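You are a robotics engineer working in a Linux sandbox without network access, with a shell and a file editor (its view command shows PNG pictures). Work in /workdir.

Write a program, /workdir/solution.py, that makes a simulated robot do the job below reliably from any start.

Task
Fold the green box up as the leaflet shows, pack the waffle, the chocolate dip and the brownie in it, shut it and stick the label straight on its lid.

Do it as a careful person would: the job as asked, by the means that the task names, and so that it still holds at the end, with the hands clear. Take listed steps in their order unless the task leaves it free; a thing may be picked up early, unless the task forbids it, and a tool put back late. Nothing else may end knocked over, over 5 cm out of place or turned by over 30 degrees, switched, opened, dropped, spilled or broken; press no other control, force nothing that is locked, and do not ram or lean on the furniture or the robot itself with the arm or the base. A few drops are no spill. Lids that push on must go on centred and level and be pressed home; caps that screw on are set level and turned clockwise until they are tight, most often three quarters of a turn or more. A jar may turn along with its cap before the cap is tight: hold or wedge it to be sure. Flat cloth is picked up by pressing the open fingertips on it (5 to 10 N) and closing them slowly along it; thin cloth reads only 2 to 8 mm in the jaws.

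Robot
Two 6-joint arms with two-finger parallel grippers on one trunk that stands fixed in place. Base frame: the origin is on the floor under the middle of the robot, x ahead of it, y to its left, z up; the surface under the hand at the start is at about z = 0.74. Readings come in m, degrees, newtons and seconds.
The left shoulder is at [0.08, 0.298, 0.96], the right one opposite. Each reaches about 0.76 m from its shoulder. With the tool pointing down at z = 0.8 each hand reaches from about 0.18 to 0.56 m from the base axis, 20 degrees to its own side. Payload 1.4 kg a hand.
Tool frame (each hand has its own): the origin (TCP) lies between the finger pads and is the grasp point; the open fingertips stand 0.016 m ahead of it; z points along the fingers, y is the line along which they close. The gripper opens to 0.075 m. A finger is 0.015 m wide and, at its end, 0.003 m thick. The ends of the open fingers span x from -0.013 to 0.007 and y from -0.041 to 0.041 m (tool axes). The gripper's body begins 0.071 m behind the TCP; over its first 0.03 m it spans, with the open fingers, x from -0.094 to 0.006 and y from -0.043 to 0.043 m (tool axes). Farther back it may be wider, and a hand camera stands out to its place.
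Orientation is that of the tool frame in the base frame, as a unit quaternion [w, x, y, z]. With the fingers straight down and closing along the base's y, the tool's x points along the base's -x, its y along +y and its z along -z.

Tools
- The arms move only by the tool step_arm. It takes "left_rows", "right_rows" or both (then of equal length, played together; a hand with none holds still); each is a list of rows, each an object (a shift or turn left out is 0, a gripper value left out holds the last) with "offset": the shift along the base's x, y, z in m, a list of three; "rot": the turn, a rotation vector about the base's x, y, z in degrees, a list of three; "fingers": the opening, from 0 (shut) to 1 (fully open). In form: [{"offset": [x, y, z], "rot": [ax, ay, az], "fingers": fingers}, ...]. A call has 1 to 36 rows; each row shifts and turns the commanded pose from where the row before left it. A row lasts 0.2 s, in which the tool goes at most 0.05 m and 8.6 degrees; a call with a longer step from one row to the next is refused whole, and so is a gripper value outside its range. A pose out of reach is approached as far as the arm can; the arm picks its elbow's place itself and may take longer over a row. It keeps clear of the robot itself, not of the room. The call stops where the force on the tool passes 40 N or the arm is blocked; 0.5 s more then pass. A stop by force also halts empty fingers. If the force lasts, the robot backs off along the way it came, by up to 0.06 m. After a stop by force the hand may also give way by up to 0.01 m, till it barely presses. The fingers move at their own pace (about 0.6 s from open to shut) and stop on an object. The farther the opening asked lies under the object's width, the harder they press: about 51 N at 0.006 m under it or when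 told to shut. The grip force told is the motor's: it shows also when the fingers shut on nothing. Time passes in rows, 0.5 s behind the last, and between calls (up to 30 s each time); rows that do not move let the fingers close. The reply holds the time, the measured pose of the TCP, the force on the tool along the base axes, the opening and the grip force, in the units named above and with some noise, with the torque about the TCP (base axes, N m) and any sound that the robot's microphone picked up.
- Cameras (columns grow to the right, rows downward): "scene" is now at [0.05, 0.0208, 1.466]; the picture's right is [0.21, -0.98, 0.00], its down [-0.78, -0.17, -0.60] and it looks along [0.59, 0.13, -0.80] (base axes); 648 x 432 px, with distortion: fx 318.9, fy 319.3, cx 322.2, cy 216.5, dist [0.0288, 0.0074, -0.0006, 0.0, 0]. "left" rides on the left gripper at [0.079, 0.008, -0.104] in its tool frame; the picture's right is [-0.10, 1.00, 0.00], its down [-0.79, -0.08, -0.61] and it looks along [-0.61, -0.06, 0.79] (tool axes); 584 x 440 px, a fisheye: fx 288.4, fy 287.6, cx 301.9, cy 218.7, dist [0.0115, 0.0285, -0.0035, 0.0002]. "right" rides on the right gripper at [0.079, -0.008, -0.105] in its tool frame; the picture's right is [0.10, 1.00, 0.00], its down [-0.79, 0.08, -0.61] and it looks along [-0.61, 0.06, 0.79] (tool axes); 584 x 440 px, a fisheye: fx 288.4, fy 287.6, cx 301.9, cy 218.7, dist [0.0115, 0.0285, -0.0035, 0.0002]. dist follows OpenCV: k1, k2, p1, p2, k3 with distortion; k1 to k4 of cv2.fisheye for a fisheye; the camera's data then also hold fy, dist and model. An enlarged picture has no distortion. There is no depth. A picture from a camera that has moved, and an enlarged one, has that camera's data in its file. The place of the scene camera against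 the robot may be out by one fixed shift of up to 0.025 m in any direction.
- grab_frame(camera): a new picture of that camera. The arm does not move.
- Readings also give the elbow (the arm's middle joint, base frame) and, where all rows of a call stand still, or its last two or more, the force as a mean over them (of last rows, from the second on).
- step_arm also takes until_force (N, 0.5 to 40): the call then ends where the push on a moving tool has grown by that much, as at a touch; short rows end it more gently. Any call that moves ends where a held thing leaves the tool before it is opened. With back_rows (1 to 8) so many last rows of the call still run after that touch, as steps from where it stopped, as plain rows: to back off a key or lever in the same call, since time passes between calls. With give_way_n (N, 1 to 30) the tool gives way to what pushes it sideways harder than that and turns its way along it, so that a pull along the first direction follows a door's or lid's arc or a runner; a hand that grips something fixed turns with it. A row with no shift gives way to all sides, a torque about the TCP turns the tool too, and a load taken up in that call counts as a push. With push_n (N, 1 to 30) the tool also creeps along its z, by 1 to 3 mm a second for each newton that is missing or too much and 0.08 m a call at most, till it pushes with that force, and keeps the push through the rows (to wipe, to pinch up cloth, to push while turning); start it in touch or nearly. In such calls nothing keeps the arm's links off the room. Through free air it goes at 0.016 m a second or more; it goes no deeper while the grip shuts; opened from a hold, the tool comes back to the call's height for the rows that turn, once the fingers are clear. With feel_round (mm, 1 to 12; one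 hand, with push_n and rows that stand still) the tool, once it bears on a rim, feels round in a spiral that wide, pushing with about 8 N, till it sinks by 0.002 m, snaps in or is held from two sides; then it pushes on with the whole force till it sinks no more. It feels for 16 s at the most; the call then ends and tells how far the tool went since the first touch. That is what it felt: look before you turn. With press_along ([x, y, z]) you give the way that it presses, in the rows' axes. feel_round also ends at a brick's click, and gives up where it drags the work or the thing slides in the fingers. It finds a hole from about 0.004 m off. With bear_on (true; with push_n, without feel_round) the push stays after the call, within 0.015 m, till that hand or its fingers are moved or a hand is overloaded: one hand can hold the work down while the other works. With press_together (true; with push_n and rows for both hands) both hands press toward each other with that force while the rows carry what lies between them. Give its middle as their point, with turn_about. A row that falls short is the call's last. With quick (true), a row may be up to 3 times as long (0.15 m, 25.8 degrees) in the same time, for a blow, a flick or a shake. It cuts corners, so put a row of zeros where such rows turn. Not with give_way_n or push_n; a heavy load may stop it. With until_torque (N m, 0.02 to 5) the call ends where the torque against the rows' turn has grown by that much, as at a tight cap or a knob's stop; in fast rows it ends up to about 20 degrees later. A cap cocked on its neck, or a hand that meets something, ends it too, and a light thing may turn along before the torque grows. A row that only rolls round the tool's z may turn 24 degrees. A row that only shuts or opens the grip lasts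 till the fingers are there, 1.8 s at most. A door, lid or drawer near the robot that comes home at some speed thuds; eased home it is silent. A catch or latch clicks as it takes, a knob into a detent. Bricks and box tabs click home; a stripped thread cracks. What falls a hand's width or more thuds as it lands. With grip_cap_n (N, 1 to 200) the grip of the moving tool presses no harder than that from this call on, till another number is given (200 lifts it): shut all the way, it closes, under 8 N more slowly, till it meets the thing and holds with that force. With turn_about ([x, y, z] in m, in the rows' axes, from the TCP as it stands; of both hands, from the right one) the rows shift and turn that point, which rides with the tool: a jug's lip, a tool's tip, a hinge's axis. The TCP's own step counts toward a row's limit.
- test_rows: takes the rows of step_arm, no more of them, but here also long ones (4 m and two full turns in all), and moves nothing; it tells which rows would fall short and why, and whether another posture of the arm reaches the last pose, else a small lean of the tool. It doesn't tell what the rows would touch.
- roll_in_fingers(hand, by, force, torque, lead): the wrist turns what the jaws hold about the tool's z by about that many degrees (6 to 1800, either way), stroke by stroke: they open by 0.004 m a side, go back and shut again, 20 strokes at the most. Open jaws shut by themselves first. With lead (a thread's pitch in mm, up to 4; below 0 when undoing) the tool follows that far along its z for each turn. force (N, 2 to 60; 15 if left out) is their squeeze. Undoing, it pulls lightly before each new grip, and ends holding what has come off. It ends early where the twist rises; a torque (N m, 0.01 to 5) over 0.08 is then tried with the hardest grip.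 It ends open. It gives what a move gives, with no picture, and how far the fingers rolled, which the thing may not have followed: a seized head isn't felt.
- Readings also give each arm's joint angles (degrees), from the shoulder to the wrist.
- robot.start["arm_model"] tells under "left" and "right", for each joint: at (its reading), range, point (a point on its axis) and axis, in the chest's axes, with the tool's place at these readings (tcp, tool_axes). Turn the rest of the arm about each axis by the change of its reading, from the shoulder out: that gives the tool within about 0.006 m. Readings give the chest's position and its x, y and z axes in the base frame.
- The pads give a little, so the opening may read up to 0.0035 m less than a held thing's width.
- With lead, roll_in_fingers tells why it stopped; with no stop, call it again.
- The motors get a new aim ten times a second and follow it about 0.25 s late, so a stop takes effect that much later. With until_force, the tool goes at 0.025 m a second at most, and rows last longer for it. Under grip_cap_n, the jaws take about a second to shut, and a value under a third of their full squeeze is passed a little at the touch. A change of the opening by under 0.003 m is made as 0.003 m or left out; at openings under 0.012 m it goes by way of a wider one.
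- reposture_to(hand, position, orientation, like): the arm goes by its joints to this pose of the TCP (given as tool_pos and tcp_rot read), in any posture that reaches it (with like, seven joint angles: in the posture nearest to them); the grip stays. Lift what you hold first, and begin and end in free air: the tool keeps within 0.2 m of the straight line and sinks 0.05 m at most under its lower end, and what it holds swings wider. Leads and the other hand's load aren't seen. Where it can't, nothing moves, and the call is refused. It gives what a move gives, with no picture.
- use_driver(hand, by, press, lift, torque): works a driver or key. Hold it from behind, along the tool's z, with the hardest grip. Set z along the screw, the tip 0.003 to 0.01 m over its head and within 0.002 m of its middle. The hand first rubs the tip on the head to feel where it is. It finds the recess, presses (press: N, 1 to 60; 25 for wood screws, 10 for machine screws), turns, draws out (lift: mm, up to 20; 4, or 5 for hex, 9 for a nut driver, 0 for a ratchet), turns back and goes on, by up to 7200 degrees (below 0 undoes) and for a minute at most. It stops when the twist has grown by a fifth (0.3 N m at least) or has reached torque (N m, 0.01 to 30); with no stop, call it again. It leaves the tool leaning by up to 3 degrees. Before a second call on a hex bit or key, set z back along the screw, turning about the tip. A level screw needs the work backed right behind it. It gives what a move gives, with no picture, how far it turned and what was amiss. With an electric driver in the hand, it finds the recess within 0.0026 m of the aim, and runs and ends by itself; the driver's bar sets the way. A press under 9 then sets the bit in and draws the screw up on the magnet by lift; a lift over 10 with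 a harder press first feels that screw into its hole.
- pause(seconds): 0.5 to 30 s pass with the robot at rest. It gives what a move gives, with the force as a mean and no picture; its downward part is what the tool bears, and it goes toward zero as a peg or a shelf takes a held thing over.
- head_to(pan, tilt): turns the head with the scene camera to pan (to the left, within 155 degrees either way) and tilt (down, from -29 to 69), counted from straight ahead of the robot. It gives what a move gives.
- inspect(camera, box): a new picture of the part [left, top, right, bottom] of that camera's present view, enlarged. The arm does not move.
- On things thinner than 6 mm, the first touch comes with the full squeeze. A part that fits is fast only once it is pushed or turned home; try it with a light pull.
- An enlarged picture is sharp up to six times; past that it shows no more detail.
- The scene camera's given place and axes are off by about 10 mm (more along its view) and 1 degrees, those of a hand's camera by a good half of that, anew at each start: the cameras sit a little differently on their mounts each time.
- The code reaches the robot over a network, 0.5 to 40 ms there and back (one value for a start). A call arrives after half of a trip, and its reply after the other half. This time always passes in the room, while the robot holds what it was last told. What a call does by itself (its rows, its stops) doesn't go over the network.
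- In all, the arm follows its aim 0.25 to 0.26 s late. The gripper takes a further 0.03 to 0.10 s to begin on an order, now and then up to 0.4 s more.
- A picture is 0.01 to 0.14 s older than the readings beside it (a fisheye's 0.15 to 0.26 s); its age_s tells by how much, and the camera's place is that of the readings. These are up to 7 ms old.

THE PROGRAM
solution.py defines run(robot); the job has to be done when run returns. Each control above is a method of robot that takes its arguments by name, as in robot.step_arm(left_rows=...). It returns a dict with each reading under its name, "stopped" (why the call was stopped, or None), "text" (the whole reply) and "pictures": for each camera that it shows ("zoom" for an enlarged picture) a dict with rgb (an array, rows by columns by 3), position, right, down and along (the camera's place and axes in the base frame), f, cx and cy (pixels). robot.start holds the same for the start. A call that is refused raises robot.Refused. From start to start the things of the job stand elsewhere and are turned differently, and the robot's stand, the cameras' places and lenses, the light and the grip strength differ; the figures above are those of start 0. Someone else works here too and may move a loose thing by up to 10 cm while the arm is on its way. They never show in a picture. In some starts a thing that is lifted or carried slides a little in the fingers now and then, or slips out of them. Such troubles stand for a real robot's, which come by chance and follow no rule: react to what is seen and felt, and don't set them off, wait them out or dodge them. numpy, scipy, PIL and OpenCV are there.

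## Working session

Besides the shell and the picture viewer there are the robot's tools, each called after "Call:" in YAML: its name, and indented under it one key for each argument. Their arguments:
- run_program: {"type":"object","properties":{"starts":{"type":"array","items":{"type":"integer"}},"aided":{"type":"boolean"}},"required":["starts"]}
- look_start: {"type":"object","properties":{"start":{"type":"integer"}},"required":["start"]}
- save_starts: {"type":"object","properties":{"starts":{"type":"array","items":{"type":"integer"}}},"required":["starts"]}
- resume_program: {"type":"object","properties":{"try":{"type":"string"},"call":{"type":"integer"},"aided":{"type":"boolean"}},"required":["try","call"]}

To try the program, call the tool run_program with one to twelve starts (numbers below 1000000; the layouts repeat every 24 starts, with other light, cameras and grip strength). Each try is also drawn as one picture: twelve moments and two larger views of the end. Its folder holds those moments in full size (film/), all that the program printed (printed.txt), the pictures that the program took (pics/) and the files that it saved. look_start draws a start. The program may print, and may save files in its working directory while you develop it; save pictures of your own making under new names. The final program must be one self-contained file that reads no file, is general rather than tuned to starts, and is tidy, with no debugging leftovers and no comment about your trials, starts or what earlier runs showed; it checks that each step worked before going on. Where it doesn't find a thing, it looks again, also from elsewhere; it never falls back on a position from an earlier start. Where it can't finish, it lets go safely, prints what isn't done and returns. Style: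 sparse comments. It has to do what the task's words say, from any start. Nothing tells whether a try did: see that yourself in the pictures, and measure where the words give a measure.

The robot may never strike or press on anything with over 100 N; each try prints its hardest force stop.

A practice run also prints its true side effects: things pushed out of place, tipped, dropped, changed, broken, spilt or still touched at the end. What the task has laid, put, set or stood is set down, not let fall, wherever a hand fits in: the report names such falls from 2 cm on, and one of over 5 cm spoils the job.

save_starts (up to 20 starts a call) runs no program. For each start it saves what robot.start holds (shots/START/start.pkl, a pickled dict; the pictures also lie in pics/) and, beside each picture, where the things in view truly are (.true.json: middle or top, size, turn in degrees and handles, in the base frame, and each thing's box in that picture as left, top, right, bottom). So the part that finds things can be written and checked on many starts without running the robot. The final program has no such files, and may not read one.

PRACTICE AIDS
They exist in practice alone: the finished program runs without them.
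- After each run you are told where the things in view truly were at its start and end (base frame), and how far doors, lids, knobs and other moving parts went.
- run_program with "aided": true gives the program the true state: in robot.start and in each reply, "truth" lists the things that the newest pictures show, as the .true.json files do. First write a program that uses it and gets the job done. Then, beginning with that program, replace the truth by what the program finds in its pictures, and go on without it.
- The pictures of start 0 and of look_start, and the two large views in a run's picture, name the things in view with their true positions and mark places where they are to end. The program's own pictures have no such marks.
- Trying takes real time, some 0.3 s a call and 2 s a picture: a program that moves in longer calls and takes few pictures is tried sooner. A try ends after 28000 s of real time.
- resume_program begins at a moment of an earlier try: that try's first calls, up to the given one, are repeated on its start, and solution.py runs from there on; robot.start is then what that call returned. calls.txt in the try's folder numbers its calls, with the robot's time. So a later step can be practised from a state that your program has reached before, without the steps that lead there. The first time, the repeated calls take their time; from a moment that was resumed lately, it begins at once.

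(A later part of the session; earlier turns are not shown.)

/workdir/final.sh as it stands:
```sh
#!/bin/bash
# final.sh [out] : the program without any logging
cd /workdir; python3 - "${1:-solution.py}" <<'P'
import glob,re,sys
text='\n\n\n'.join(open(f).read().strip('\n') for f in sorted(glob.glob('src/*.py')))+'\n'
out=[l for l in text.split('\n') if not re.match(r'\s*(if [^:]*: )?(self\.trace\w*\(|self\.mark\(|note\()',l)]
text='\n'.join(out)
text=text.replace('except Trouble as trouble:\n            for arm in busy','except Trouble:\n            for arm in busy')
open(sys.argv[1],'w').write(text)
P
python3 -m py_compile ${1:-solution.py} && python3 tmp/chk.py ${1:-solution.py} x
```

```bash
cd /workdir && cat src/70_lid.py src/52_watch.py
```

```text
# ---------------------------------------------------------------- shutting the lid

CLASP = 0.034


class Shutter(Folder):
    def bear_on_side(self, arm, roll=3):
        """Rolled inward a little, the jaws keep the box's other side on the table."""
        edge = apply(self.B, mm(arm.side * 103, 0, 0))
        self.play({arm: [hinge(edge, self.B[:3, 1], np.radians(-roll * arm.side)) @ arm.T] * 4}, loads={arm: [0, 0, -16]})

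    def hold_side(self, arm, v=-22, z=45):
        """Keeps a side wall pinched and pressed down, anew if the jaws have slid."""
        def take(arm):
            poses = [self.at((arm.side * 99.5, v, z), (0, tan(lean), -1)) for v, lean in ((v, 42), (max(v, -4), 42), (max(v, -4), 32))]
            T = next((T for T in poses[:-1] if self.allowed([(arm, raised(T, 0.08), (0, 0, 0)), (arm, T, (0, 0, -18))])), poses[-1])
            note("hold", arm.hand, [P is T for P in poses].index(True))
            self.approach(arm, T, 0.42, clear=0.1)
            if np.linalg.norm(arm.lag) > 0.014:
                raise Stopped("a finger has landed on the wall")
            self.grip(arm, 0.0, grip_cap_n=35)
            self.bear_on_side(arm)
            if not self.sight([]):
                self.bear_on_side(arm, 6)
                self.look()

        for _ in range(5):
            u, _, height = 1000 * apply(inv(self.B) @ arm.T, TIP)
            if arm.load[2] < -8 and abs(u - arm.side * 99.5) < 14 and abs(height - z) < 20 and 0.004 < arm.width < 0.025:
                return
            if gap(arm.goal, self.rest_pose(arm))[0] > 0.03:
                self.retire(arm)
                self.look()
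            self.trying(take, arm)
        raise Trouble("the box can't be held by its side")

    def hold_in_place(self, arm):
        self.hold_side(arm)
        d, a = gap(self.B, self.last_place)
        if d > 0.014 or a > 7:
            self.turn_box(arm, self.last_place)
            self.bear_on_side(arm)
            self.look()

    def pinch_flap(self, arm, T, clear):
        self.approach(arm, T @ pose(mm(0, 0, -52)), 0.45, clear=clear, tolerance=None)
        self.go({arm: T}, step=0.012, tolerance=0.002)
        if np.linalg.norm(arm.lag) < 0.012:
            self.grip(arm, 0.0, grip_cap_n=35)
        self.trace("pinched", arm)
        if not 0.0007 < arm.width < 0.006:
            raise Stopped("the jaws have missed the flap")

    def swing_wing(self, arm):
        """Pinches a wing and turns it about its crease, which puts no load on the lid's hinge."""
        s, name = arm.side, "wing" + "LR"[arm.side > 0]

        def pinch(w):
            return self.on_panel(name, {**self.angles, name: w}, (s * 121, 196, -0.8), (-s * tan(55), -1, 0), (s, 0, 0))

        first = self.angles[name]
        self.pinch_flap(arm, pinch(first), 0.19)
        self.go({arm: [pinch(w) for w in np.linspace(first, 105, 8)[1:]]}, turn=5)
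        self.trace("swung", arm)
        self.go({arm: [pinch(w) for w in (90, 75, 60)]})
        self.grip(arm, 0.45, grip_cap_n=200)
        self.go({arm: arm.goal @ pose(mm(0, 0, -55))})

    def squeeze_wing(self, arm):
        """One finger pushes the wing past square; the jaws then press it flat on the lid."""
        s, holder, width = arm.side, self.other(arm), 0.068
        hold = holder.load.copy()
        lid = dict(self.angles)

        def jaws(u, ahead):
            return self.on_panel("lid", lid, (s * u, 196, ahead), (-s * tan(55), -1, 0), (s, 0, 0))

        self.approach(arm, jaws(150, 2), width / OPEN, clear=0.19, tolerance=0.002)
        self.grip(arm, width / OPEN, grip_cap_n=20)
        for u, ahead, narrower, inward, back in ((105, 2, 0.068, 1.5, -0.5), (84, 1, 0.068, 3.5, 0.5), (68, -4, 0.06, 2, 1.8), (66, 3, 0.032, 0.5, 1)):
            path, push = through(arm.goal, [jaws(u, ahead)], 0.008 if u > 66 else 0.002), self.force(-s * inward, back, 0)
            self.play({arm: path}, np.linspace(width, narrower, len(path) + 1)[1:] / OPEN, {arm: push, holder: hold - 0.5 * push})
            width = narrower
            if u in (84, 68): self.trace("u%d" % u, arm)
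            if u == 68:
                self.insist(arm, 0.006, 6, 2)
                self.trace("past", arm)
        self.play({arm: [jaws(66, 4)] * 3}, 0.009 / OPEN, {arm: np.zeros(3), holder: hold})
        self.grip(arm, 0.009 / OPEN)
        self.trace("squeezed", arm)
        self.grip(arm, 1.0, grip_cap_n=200)
        self.go({arm: [jaws(66, 32), jaws(150, 32)]}, step=0.012)

    def swing_tuck(self, arm):
        def pinch(w):
            return self.on_panel("tuck", {**self.angles, "tuck": w}, (arm.side * 50, 286, -0.8), (-arm.side * tan(50), -1, 0), (arm.side, 0, 0))

        first = self.angles["tuck"]
        self.pinch_flap(arm, pinch(first), 0.2)
        self.go({arm: [pinch(w) for w in np.linspace(first, 83, 8)[1:]]}, turn=5, loads={arm: self.force(0, 1, -2)})
        self.bear({arm: self.force(0, -0.5, -3)}, 2)
        self.trace("swung", arm)

    def astride(self, arm, lid, depth, roll, width, off=0):
        """Jaws across the lid's end, the rear fingertip on the lid; roll tips the hand back from the lid's plane."""
        s = arm.side
        hand = rx(-roll) @ np.array([[-s * tan(35), -1, 0], [s, 0, 0]]).T
        T = self.on_panel("lid", {**self.angles, "lid": lid}, (s * 20, 249.1 - depth, -CARD * 1000 - off), *hand.T)
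        return T @ pose([0, width / 2 * np.sign(T[:3, 1] @ self.force(0, -1, -0.5)), 0])

    def take_tuck_over(self, arm):
        """Sets the front fingertip on the tuck flap, which the other hand holds bent and then lets go of."""
        other = self.other(arm)
        lid = np.degrees((61.6 - 37 - 1000 * apply(inv(self.B) @ other.T, TIP)[1]) / 119.4) + 1.57 * (90 - self.angles["back"])
        self.angles = {**self.angles, "lid": min(lid, self.angles["lid"] + 2), "tuck": 85.0}
        self.touch_tuck(arm)
        self.grip(other, 0.22, grip_cap_n=200)
        self.go({other: [shifted(other.goal, self.force(other.side * u, v, z) / 1000) for u, v, z in ((20, -18, 0), (35, -35, 5), (80, -35, 30))]})
        self.trace("handed", arm)

    def back_up(self, arm):
        """Sets the fingertips behind the back wall, so that the box can't be pushed away."""
        def tip(v):
            return self.at((-arm.side * 20, v, 50), (-arm.side * 0.9, 0.03, -1), (arm.side, -0.35, 0))

        self.approach(arm, tip(92), 0.0, clear=0.2, tolerance=0.003)
        self.go({arm: tip(73)}, step=0.004, tolerance=0.002)
        self.trace("backed", arm)

    def touch_tuck(self, arm, backing=0):
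        lid, depth = self.angles["lid"], -10 - 35 * tan(90 - self.angles["tuck"])
        self.approach(arm, self.astride(arm, lid, depth - 15, -10, 0.062, 27), 0.062 / OPEN, clear=0.22, tolerance=0.002)
        self.go({arm: self.astride(arm, lid, depth, -10, 0.062, 27)}, step=0.004)
        self.bear({arm: self.force(0, *polar(lid - 90, 4)), self.other(arm): self.force(0, -backing, 0)}, 3)

    def clasp_lid(self, arm):
        """Pushes the tuck flap down with the front fingertip and squeezes it toward the lid."""
        for depth, roll, width, off in ((3, -7, 0.062, 25), (16, -3, 0.052, 14), (22, 0, 0.042, 4), (25, 0, CLASP, 0)):
            path = line(arm.goal, self.astride(arm, self.angles["lid"], depth, roll, width, off), 0.004)
            self.play({arm: path + path[-1:]}, np.minimum(np.linspace(arm.width, width, len(path) + 2)[1:] / OPEN, 1))
            self.insist(arm, 0.005, 16)
            self.trace("clasped %s" % np.round(self.B[:3, :3].T @ arm.load, 1), arm)
            if np.linalg.norm(arm.lag) > 0.014 or arm.squeeze > 5.5:
                raise Stopped("the jaws have not got over the tuck flap")

    def lower_lid(self, arm, depth):
        """Swings the clasped lid down, then rolls the hand over the rear fingertip so that the flap opens inside the box."""
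        width = CLASP
        for lid, newtons in ((15, 4), (30, 3.5), (45, 2.5), (64, 1)):
            if lid > self.angles["lid"] - 5:
                self.go({arm: self.astride(arm, lid, depth, 0, width)}, turn=4, loads={arm: [0, 0, -newtons]})
                self.trace("lid %d" % lid, arm)
            if np.linalg.norm(arm.lag) > 0.035:
                raise Stopped("the lid is caught")
        for lid, roll, wider, newtons in ((69, 20, 0.04, 3), (72, 42, 0.048, 4), (77, 70, 0.06, 5), (88, 88, 0.062, 7)):
            path = line(arm.goal, self.astride(arm, lid, 22, roll, wider), 0.005, 4)
            self.play({arm: path}, np.linspace(width, wider, len(path) + 1)[1:] / OPEN, {arm: [0, 0, -newtons]})
            width = wider
            self.trace("roll %d" % lid, arm)
        self.let_go(arm, 0.06)

    def press_lid(self, arm):
        def tip(lid):
            return self.at(self.spot("lid", (arm.side * 30, 228, -1.6), lid=lid, back=90), (-arm.side * 0.3, 0.15, -1))

        first = min(self.angles["lid"], 88)
        self.approach(arm, raised(tip(first), 0.008), 0.0, clear=0.16, tolerance=0.002)
        self.go({arm: [tip(lid) for lid in np.linspace(first, 91, 4)]}, step=0.005, loads={arm: [0, 0, -2]})
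        self.bear({arm: [0, 0, -12]})
        self.trace("pressed", arm)
        self.let_go(arm, 0.06)
# ---------------------------------------------------------------- keeping track of things

MOVES_WITH = {"front": ["front", "fearL", "fearR"], "outerL": ["outerL topL"], "outerR": ["outerR topR"], "lid": ["lid tuck"]}


class Watcher(Cell):
    def hidden(self, view):
        """Where the arms, and where food in the box, may cover the box in a scene picture."""
        centres, radii = [], []
        for arm in self.arms:
            T, P = arm.T, arm.chain.frames(arm.q)[1]
            centres += [apply(T, np.r_[HULL[:, :3], np.linspace(mm(0, 0, -135), mm(75, 0, -112), 5)]),
                        np.linspace(P[4], P[3], 3), np.linspace(P[3], P[2], 9), np.linspace(P[2], P[1], 9)]
            radii += [HULL[:, 3] + 0.012, [0.022] * 5, [0.075] * 3, [0.06] * 18]
        food = np.zeros(view.light.shape, np.uint8)
        if "front" in self.locked:
            cv2.fillConvexPoly(food, cv2.convexHull(view.project(apply(self.B, mm(*product((-92, 92), (-45, 52), (10, 66))))).astype(np.int32)), 1)
        return balls_mask(view, np.concatenate(centres), np.concatenate(radii)), food

    def sight(self, groups):
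        """Fits the box to an enlarged picture of it; False if too little of it shows where it should."""
        room = apply(self.B, mm(*product((-200, 200), (-160,), (0,)), *product((-190, 190), (130,), (156,))))
        view = self.zoom(np.r_[box_points(self.B, self.angles), room], 8)
        B, angles, there, missing = Sighting(view, *self.hidden(view)).fit(self.B, self.angles, groups, self.locked | self.flat)
        self.trace_sight(view, groups, B, angles, there, missing)
        if there > 40 + 1.5 * missing:
            self.B, self.angles = B, angles
            return True
        return False

    def look(self, *creases):
        """Finds the box's place and shape anew, after these creases have been worked on."""
        groups = [group for name in creases for group in MOVES_WITH.get(name, [name])]
        self.flat -= {*" ".join(groups).split()}
        self.unseen = ()
        if self.sight(groups):
            return
        for _ in range(2):
            view, before = self.scene(), self.B
            self.B = Sighting(view, *self.hidden(view)).locate(self.B, self.angles, 45, range(-60, 61, 5))
            if self.sight(groups):
                return
            self.B = before
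            self.park([arm for arm in self.arms if not arm.load.any()])
        self.unseen = creases
        raise Trouble("the box can't be made out")

    def get_bearings(self):
        self.calibrate()
        B = self.B
        self.look()
        if gap(B, self.B)[0] < 0.006:
            self.correct_scene(B @ inv(self.B))
            self.B = B
        self.table_front = table_edge(self.wide, 0, np.arange(0.45, 0.15, -0.003), np.arange(-0.4, 0.5, 0.01))
        self.table_left = table_edge(self.wide, 1, np.arange(0.45, 0.8, 0.003), np.arange(0.4, 0.75, 0.01))
        note("table", self.table_front, self.table_left)

    def on_table(self, P):
        return (P[..., 0] > self.table_front) & (P[..., 0] < 0.9) & (P[..., 1] < self.table_left) & (P[..., 1] > -0.58)

    def views(self):
        """Scene pictures: the usual one first, then, if more are asked for, with the head turned."""
        yield self.scene()
        try:
            for pan in (25, -25):
                self.robot.head_to(pan=pan, tilt=HEAD_TILT - 5)
                yield self.scene()
        finally:
            self.robot.head_to(pan=self.pan, tilt=HEAD_TILT)

    def survey(self):
        """Finds the box, the label on its feeder, and the food outside the box; hidden food keeps its last place."""
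        def outside(P):
            return self.on_table(P) & ((distance(self.B, mm(206, 123), P) > 0.01) | ("front" not in self.locked))

        self.look()
        food, label = {}, None
        for view in self.views():
            food = {**find_food(view, outside), **food}
            label = find_label(view, self.on_table) if label is None else label
            if label is not None and {*food, *self.packed} == {*FOOD}:
                break
        self.food = {name: F for name, F in self.food.items() if name not in self.packed} | food
        self.packed -= {*food}
        self.trace_survey(view, label)
        if label is None:
            raise Trouble("the label is not to be seen on its feeder")
        self.label, self.feeder = label, label @ inv(LABEL_ON_FEEDER)

    def own_fingers(self, arm, view):
        mask = np.zeros(view.light.shape, np.uint8)
        for s in (-1, 1):
            pixels = view.project(apply(arm.T, (FINGER + [0, arm.width / 2, 0]) * [1, s, 1]))
            cv2.fillConvexPoly(mask, cv2.convexHull(pixels.astype(np.int32)), 1)
        return cv2.dilate(mask, square(13))

    def as_reached(self, name, F):
        """Where the left arm finds food that the scene camera sees at F; far out, the two may differ by centimetres."""
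        seen, found = self.misses.get(name, (F, F))
        return found @ inv(seen) @ F if gap(F, seen)[0] < 0.008 else F

    def look_closely(self, name):
        """Where the left hand's camera sees this food; None unless that is about where it was expected."""
        view, seen = self.hand_view(self.left), self.food[name]
        expected = self.as_reached(name, seen)
        step, F = MARKS[name].fit(view, food_layer(view, name), expected, self.own_fingers(self.left, view))
        self.trace_close(view, name, step, F)
        F = raised(F, TABLE - F[2, 3])
        if step < 0.35 or gap(F, seen)[0] > 0.04:
            del self.food[name]
            return None
        self.misses[name] = seen, F
        return F if gap(F, expected)[0] < 0.016 else None

    def look_at_label(self, arm):
        view = self.hand_view(arm)
        step, F = MARKS["label"].fit(view, paper_layer(view, self.label[:3, 3]), self.label, self.own_fingers(arm, view))
        self.trace_close(view, "label", step, F)
        if step < 0.15 + 14 * gap(F, self.label)[0] or gap(F, self.label)[0] > 0.025:
            return False
        self.label = F
        return True

    def look_at_top(self):
        return self.zoom(apply(self.B, mm(*product((-130, 130), (-80, 80), (0, 70)))))

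    def filled(self):
        """The area of the open box's floor that shows covered."""
        view = self.look_at_top()
        pixels = view.project(apply(self.B, patch(mm(176, 76), 0.002) + mm(0, 12, 17)))
        area = 0.176 * 0.076 * np.mean(view.sample(view.greenness, pixels) < 0.08)
        self.trace_top(view, area * 1e4)
        return area

    def label_on_lid(self):
        view, mark = self.look_at_top(), MARKS["label"]
        layer = between(view.greenness, 0.2, 0.08)
        match, F = find_shape(view, layer, self.B[2, 3] + LID_TOP, mark.patches, yaw_of(self.B) + np.arange(-90, 90, 5),
                              lambda P: distance(self.B, mm(150, 80), P) < 0)
        if match > 0.45:
            self.label = mark.fit(view, layer, raised(F, CARD + LID_TOP))[1]
        self.trace_top(view, match)
        return match > 0.45
```

```bash
cd /workdir && grep -n "face_samples" src/*.py exp/*.py tmp/*.py | head; cat tmp/chk.py; grep -n "\bre\.\|copy(" tmp/final.py | head; cat src/10_model.py
```

```text
src/10_model.py:93:def face_samples(outline, step=0.008):
src/10_model.py:98:FACES = {name: face_samples(panel[3]) for name, panel in PANELS.items()}
tmp/final.py:243:def face_samples(outline, step=0.008):
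tmp/final.py:248:FACES = {name: face_samples(panel[3]) for name, panel in PANELS.items()}
import ast,builtins,sys,symtable,re
src=open(sys.argv[1] if len(sys.argv)>1 else '/workdir/solution.py').read(); top=symtable.symtable(src,'s','exec')
G={s.get_name() for s in top.get_symbols() if s.is_assigned() or s.is_imported() or s.is_namespace()}|set(dir(builtins)); used=set()
def walk(t):
    for s in t.get_symbols():
        if s.is_referenced() and (s.is_global() or t is top):
            used.add(s.get_name())
            if s.get_name() not in G: print('undefined',s.get_name(),'in',t.get_name())
    for c in t.get_children(): walk(c)
walk(top)
T=ast.parse(src); defs={n.name for n in ast.walk(T) if isinstance(n,ast.FunctionDef)}|{n.attr for n in ast.walk(T) if isinstance(n,ast.Attribute) and isinstance(n.ctx,ast.Store)}|{t.id for c in ast.walk(T) if isinstance(c,ast.ClassDef) for n in c.body if isinstance(n,ast.Assign) for t in n.targets}
loads={n.attr for n in ast.walk(T) if isinstance(n,ast.Attribute) and isinstance(n.ctx,ast.Load)}
for n in ast.walk(T):
    if isinstance(n,ast.Attribute) and isinstance(n.value,ast.Name) and n.value.id in ('self','arm') and n.attr not in defs: print('no attr',n.attr,n.lineno)
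if len(sys.argv)>2: print('unused',sorted(G-set(dir(builtins))-used),sorted(defs-loads-used-G))
381:        self.aim = self.q.copy()
531:        self.told, self.aim = read_pose(reply, self.hand), self.q.copy()
576:SHORTFALL = re.compile(r"(left|right) hand out of reach.*?\(row (\d+):.*?short by ([\d.]+) m and ([\d.]+) deg")
623:            row = min(int(re.search(r"row (\d+)", self.reply["stopped"] + " row 1")[1]), total)
659:            arm.told, arm.aim = arm.chain.fk(np.mean(ends, 0) - swing), arm.q.copy()
664:        twins, rows = {arm: copy(arm) for arm in self.arms}, {hand + "_rows": [] for hand in HANDS}
1339:                sights.append((arm.q.copy(), arm.way.copy(), seen, view))
1902:        hold, harder = holder.load.copy(), self.attempt % 3
2239:        hold = holder.load.copy()
# ---------------------------------------------------------------- the box
# Box frame: origin in the middle of its floor, x to its right, y toward the lid, z up.

def mirrored(points, sx=1, sy=1):
    return [(sx * x, sy * y) for x, y in points][::sx * sy]


def box_panels():
    """name: (parent, point on the crease, axis of folding, outline), in mm on the flat blank."""
    ear = [(100, 65), (152.5, 65), (156.3, 68.8), (156.3, 110.7), (131, 125), (100, 127)]
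    wing = [(92.2, 132.7), (101.5, 133.7), (110.5, 137.5), (120.3, 144.3), (131.5, 155.5), (143, 171),
            (150.3, 182.5), (150.3, 221.5), (92.2, 242.5)]
    corner = [(87, 249.1), (87, 289), (85, 297.5), (79.5, 305.5), (73.5, 309.2), (65, 311)]
    notch = [(-11, -129.3), (-9.5, -123.6), (-5.5, -119.6), (0, -118.1), (5.5, -119.6), (9.5, -123.6), (11, -129.3)]

    def rect(x0, x1, y0, y1):
        return [(x0, y0), (x1, y0), (x1, y1), (x0, y1)]

    panels = {
        "floor": (None, (0, 0), (1, 0), rect(-103.3, 103.3, -61.6, 61.6)),
        "front": ("floor", (0, -61.6), (-1, 0), [(-100, -129.3)] + notch + [(100, -129.3), (100, -61.6), (-100, -61.6)]),
        "back": ("floor", (0, 61.6), (1, 0), rect(-100, 100, 61.6, 129.7)),
        "lid": ("back", (0, 129.7), (1, 0), rect(-92.2, 92.2, 129.7, 249.1)),
        "tuck": ("lid", (0, 249.1), (1, 0), corner + mirrored(corner, -1)),
    }
    for s, side in ((-1, "L"), (1, "R")):
        axis = (0, -s)
        panels["fear" + side] = ("front", (100 * s, 0), axis, mirrored(ear, s, -1))
        panels["bear" + side] = ("back", (100 * s, 0), axis, mirrored(ear, s))
        panels["wing" + side] = ("lid", (92.2 * s, 0), axis, mirrored(wing, s))
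        panels["outer" + side] = ("floor", (103.3 * s, 0), axis, mirrored(rect(103.3, 171.3, -62.7, 62.7), s))
        panels["top" + side] = ("outer" + side, (171.3 * s, 0), axis, mirrored(rect(171.3, 178.1, -58.2, 58.2), s))
        panels["inner" + side] = ("top" + side, (178.1 * s, 0), axis,
                                  mirrored([(178.1, -58.2), (242.5, -55.5), (242.5, 55.5), (178.1, 58.2)], s))
    return {name: (parent, np.array([*point, 0]) / 1000, np.array([*axis, 0.0]),
                   np.array([(x, y, 0) for x, y in outline]) / 1000)
            for name, (parent, point, axis, outline) in panels.items()}


PANELS = box_panels()
CREASES = [name for name in PANELS if name != "floor"]
CARD = 0.0016


def panel_poses(T, angles):
    """With its back wall half raised, the box may have rocked back till the lid lies on the table."""
    poses = {}
    if angles.get("rocked"):
        T = T @ hinge(*PANELS["back"][1:3], -np.radians(angles["back"]))
    for name, (parent, point, axis, _) in PANELS.items():
        poses[name] = T if parent is None else poses[parent] @ hinge(point, axis, np.radians(angles.get(name, 0.0)))
    return poses


def inside(outline, P):
    x, y = P[:, 0, None], P[:, 1, None]
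    a, b = outline, np.roll(outline, -1, 0)
    dy = np.where(b[:, 1] == a[:, 1], 1e-12, b[:, 1] - a[:, 1])
    crossing = ((a[:, 1] > y) != (b[:, 1] > y)) & (x < a[:, 0] + (y - a[:, 1]) * (b[:, 0] - a[:, 0]) / dy)
    return crossing.sum(1) % 2 == 1


def edge_samples(step=0.005):
    """Points along every panel's outline: place, direction, panel, and whether it is a cut edge."""
    points, tangents, owners = [], [], []
    for k, (_, _, _, outline) in enumerate(PANELS.values()):
        for a, b in zip(outline, np.roll(outline, -1, 0)):
            n = int(round(np.linalg.norm(b - a) / step))
            for i in range(n):
                points.append(a + (b - a) * (i + 0.5) / n)
                tangents.append(unit(b - a))
                owners.append(k)
    points, tangents = np.array(points), np.array(tangents)
    outward = np.cross(tangents, [0, 0, 1.0])
    cut = ~np.any([inside(p[3], points + 0.001 * outward) for p in PANELS.values()], 0)
    open_edge = ~np.any([inside(p[3], points + 0.006 * outward) for p in PANELS.values()], 0)
    return points, tangents, outward, np.array(owners), cut, open_edge


EDGE_POINT, EDGE_ALONG, EDGE_OUT, EDGE_OWNER, EDGE_CUT, EDGE_OPEN = edge_samples()
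UPRIGHT = {name: 0.0 if name.startswith(("lid", "tuck", "wing")) else 90.0 for name in CREASES}
SHUT = dict.fromkeys(CREASES, 90.0)


def mm(*values):
    return np.array(values, float) / 1000


def grid(xs, ys):
    return np.array([(x, y, 0) for x in xs for y in ys], float)


def face_samples(outline, step=0.008):
    P = grid(*(np.linspace(a + 2e-4, b - 2e-4, int((b - a) / step) + 2) for a, b in zip(outline.min(0)[:2], outline.max(0)[:2])))
    return P[inside(outline, P)]


FACES = {name: face_samples(panel[3]) for name, panel in PANELS.items()}


def box_points(B, angles):
    return np.concatenate([apply(T, FACES[name]) for name, T in panel_poses(B, angles).items()])


# ---------------------------------------------------------------- cameras

class View:
    """A picture with its camera; T maps camera axes (right, down, along) to the base frame."""

    def __init__(self, picture):
        self.rgb = np.asarray(picture["rgb"])
        R = np.array([picture["right"], picture["down"], picture["along"]], float).T
        self.T = pose(picture["position"], Rotation.from_matrix(R).as_matrix())
        self.f = np.array([picture["f"], picture.get("fy", picture["f"])], float)
        self.c = np.array([picture["cx"], picture["cy"]], float)
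        self.model = picture.get("model")
        self.dist = np.array(picture.get("dist", np.zeros(5)), float)
        self.size = np.array(self.rgb.shape[1::-1])
        smooth = cv2.GaussianBlur(self.rgb.astype(np.float32), (0, 0), 0.7)
        table = self.table_colour(smooth)
        self.grey = table.mean()
        balanced = smooth * self.grey / table
        r, g, b = np.moveaxis(np.where(smooth > 249, balanced.max(-1, keepdims=True), balanced), -1, 0)
        self.light = (r + g + b) / 3
        self.green = g - (r + b) / 2
        self.greenness = np.minimum(g - r, 1.6 * (g - b)) / (g + 12)
        self.warmth = np.minimum(r - b, 2.5 * (r - g)) / (r + b + 20)
        self.yellowness = (g - b) / (g + b + 10)

    def table_colour(self, rgb):
        """The table is plain grey, so it shows the camera's colour cast."""
        pixels = self.project(grid(np.arange(0.3, 0.8, 0.01), np.arange(-0.55, 0.55, 0.01)) + [0, 0, TABLE])
        x, y = pixels[self.within(pixels)].astype(int).T
        colours = np.r_[rgb[y, x], np.full((9, 3), 128, np.float32)]
        r, g, b = colours.T
        return np.median(colours[(g >= 0.6 * np.percentile(g, 80)) & (g < 1.14 * np.maximum(r, b)) & (r < 1.6 * b)], 0)

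    def project(self, P, T=None):
        T = self.T if T is None else T
        d = (np.asarray(P, float) - T[:3, 3]) @ T[:3, :3]
        k = self.dist
        if self.model == "fisheye":
            r = np.hypot(d[..., 0], d[..., 1]) + 1e-12
            t = np.minimum(np.arctan2(r, d[..., 2]), 1.7)
            m = d[..., :2] * (t * (1 + t**2 * (k[0] + t**2 * (k[1] + t**2 * (k[2] + t**2 * k[3])))) / r)[..., None]
        else:
            m = d[..., :2] / np.maximum(d[..., 2:], 1e-3)
            if self.model:
                x, y = m[..., 0], m[..., 1]
                r2 = np.minimum(x * x + y * y, 3.0)
                s = 1 + r2 * (k[0] + r2 * (k[1] + r2 * k[4]))
                m = np.stack([x * s + 2 * k[2] * x * y + k[3] * (r2 + 2 * x * x),
                              y * s + k[2] * (r2 + 2 * y * y) + 2 * k[3] * x * y], -1)
        return m * self.f + self.c

    def rays(self, pixels):
        m = ((np.asarray(pixels, float) - self.c) / self.f).reshape(-1, 1, 2)
        if self.model == "fisheye":
            m = cv2.fisheye.undistortPoints(m, np.eye(3), self.dist[:4])
        elif self.model:
            m = cv2.undistortPoints(m, np.eye(3), self.dist)
        d = np.c_[m.reshape(-1, 2), np.ones(len(m))] @ self.T[:3, :3].T
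        return d / np.linalg.norm(d, axis=1, keepdims=True)

    def on_plane(self, pixels, z):
        d = self.rays(pixels)
        return self.T[:3, 3] + d * ((z - self.T[2, 3]) / np.minimum(d[:, 2], -1e-3))[:, None]

    def within(self, pixels, border=3):
        ok = np.all((pixels > border) & (pixels < self.size - 1 - border), -1)
        if self.model == "fisheye":
            ok &= np.linalg.norm((pixels - self.c) / self.f, axis=-1) < 1.02
        return ok

    def sample(self, layer, pixels):
        return map_coordinates(layer, [pixels[..., 1], pixels[..., 0]], order=1, mode="nearest")


def nudge(T, x):
    return pose(T[:3, 3] + x[:3], expm(x[3:6]) @ T[:3, :3])
```

```bash
cd /workdir && ./final.sh && cp solution.py final_092.py && wc -l solution.py && grep -n "truth\|open(\|pickle" solution.py | head
```

```text
unused ['face_samples', 'run'] ['about', 'arc', 'beside', 'difference', 'drawn', 'find', 'jaws', 'laying', 'leaning', 'outside', 'pinch', 'press', 'push', 'rating', 'rect', 'residuals', 'spare', 'step', 'taking', 'tip', 'touch', 'under', 'unpack']
2718 solution.py
```

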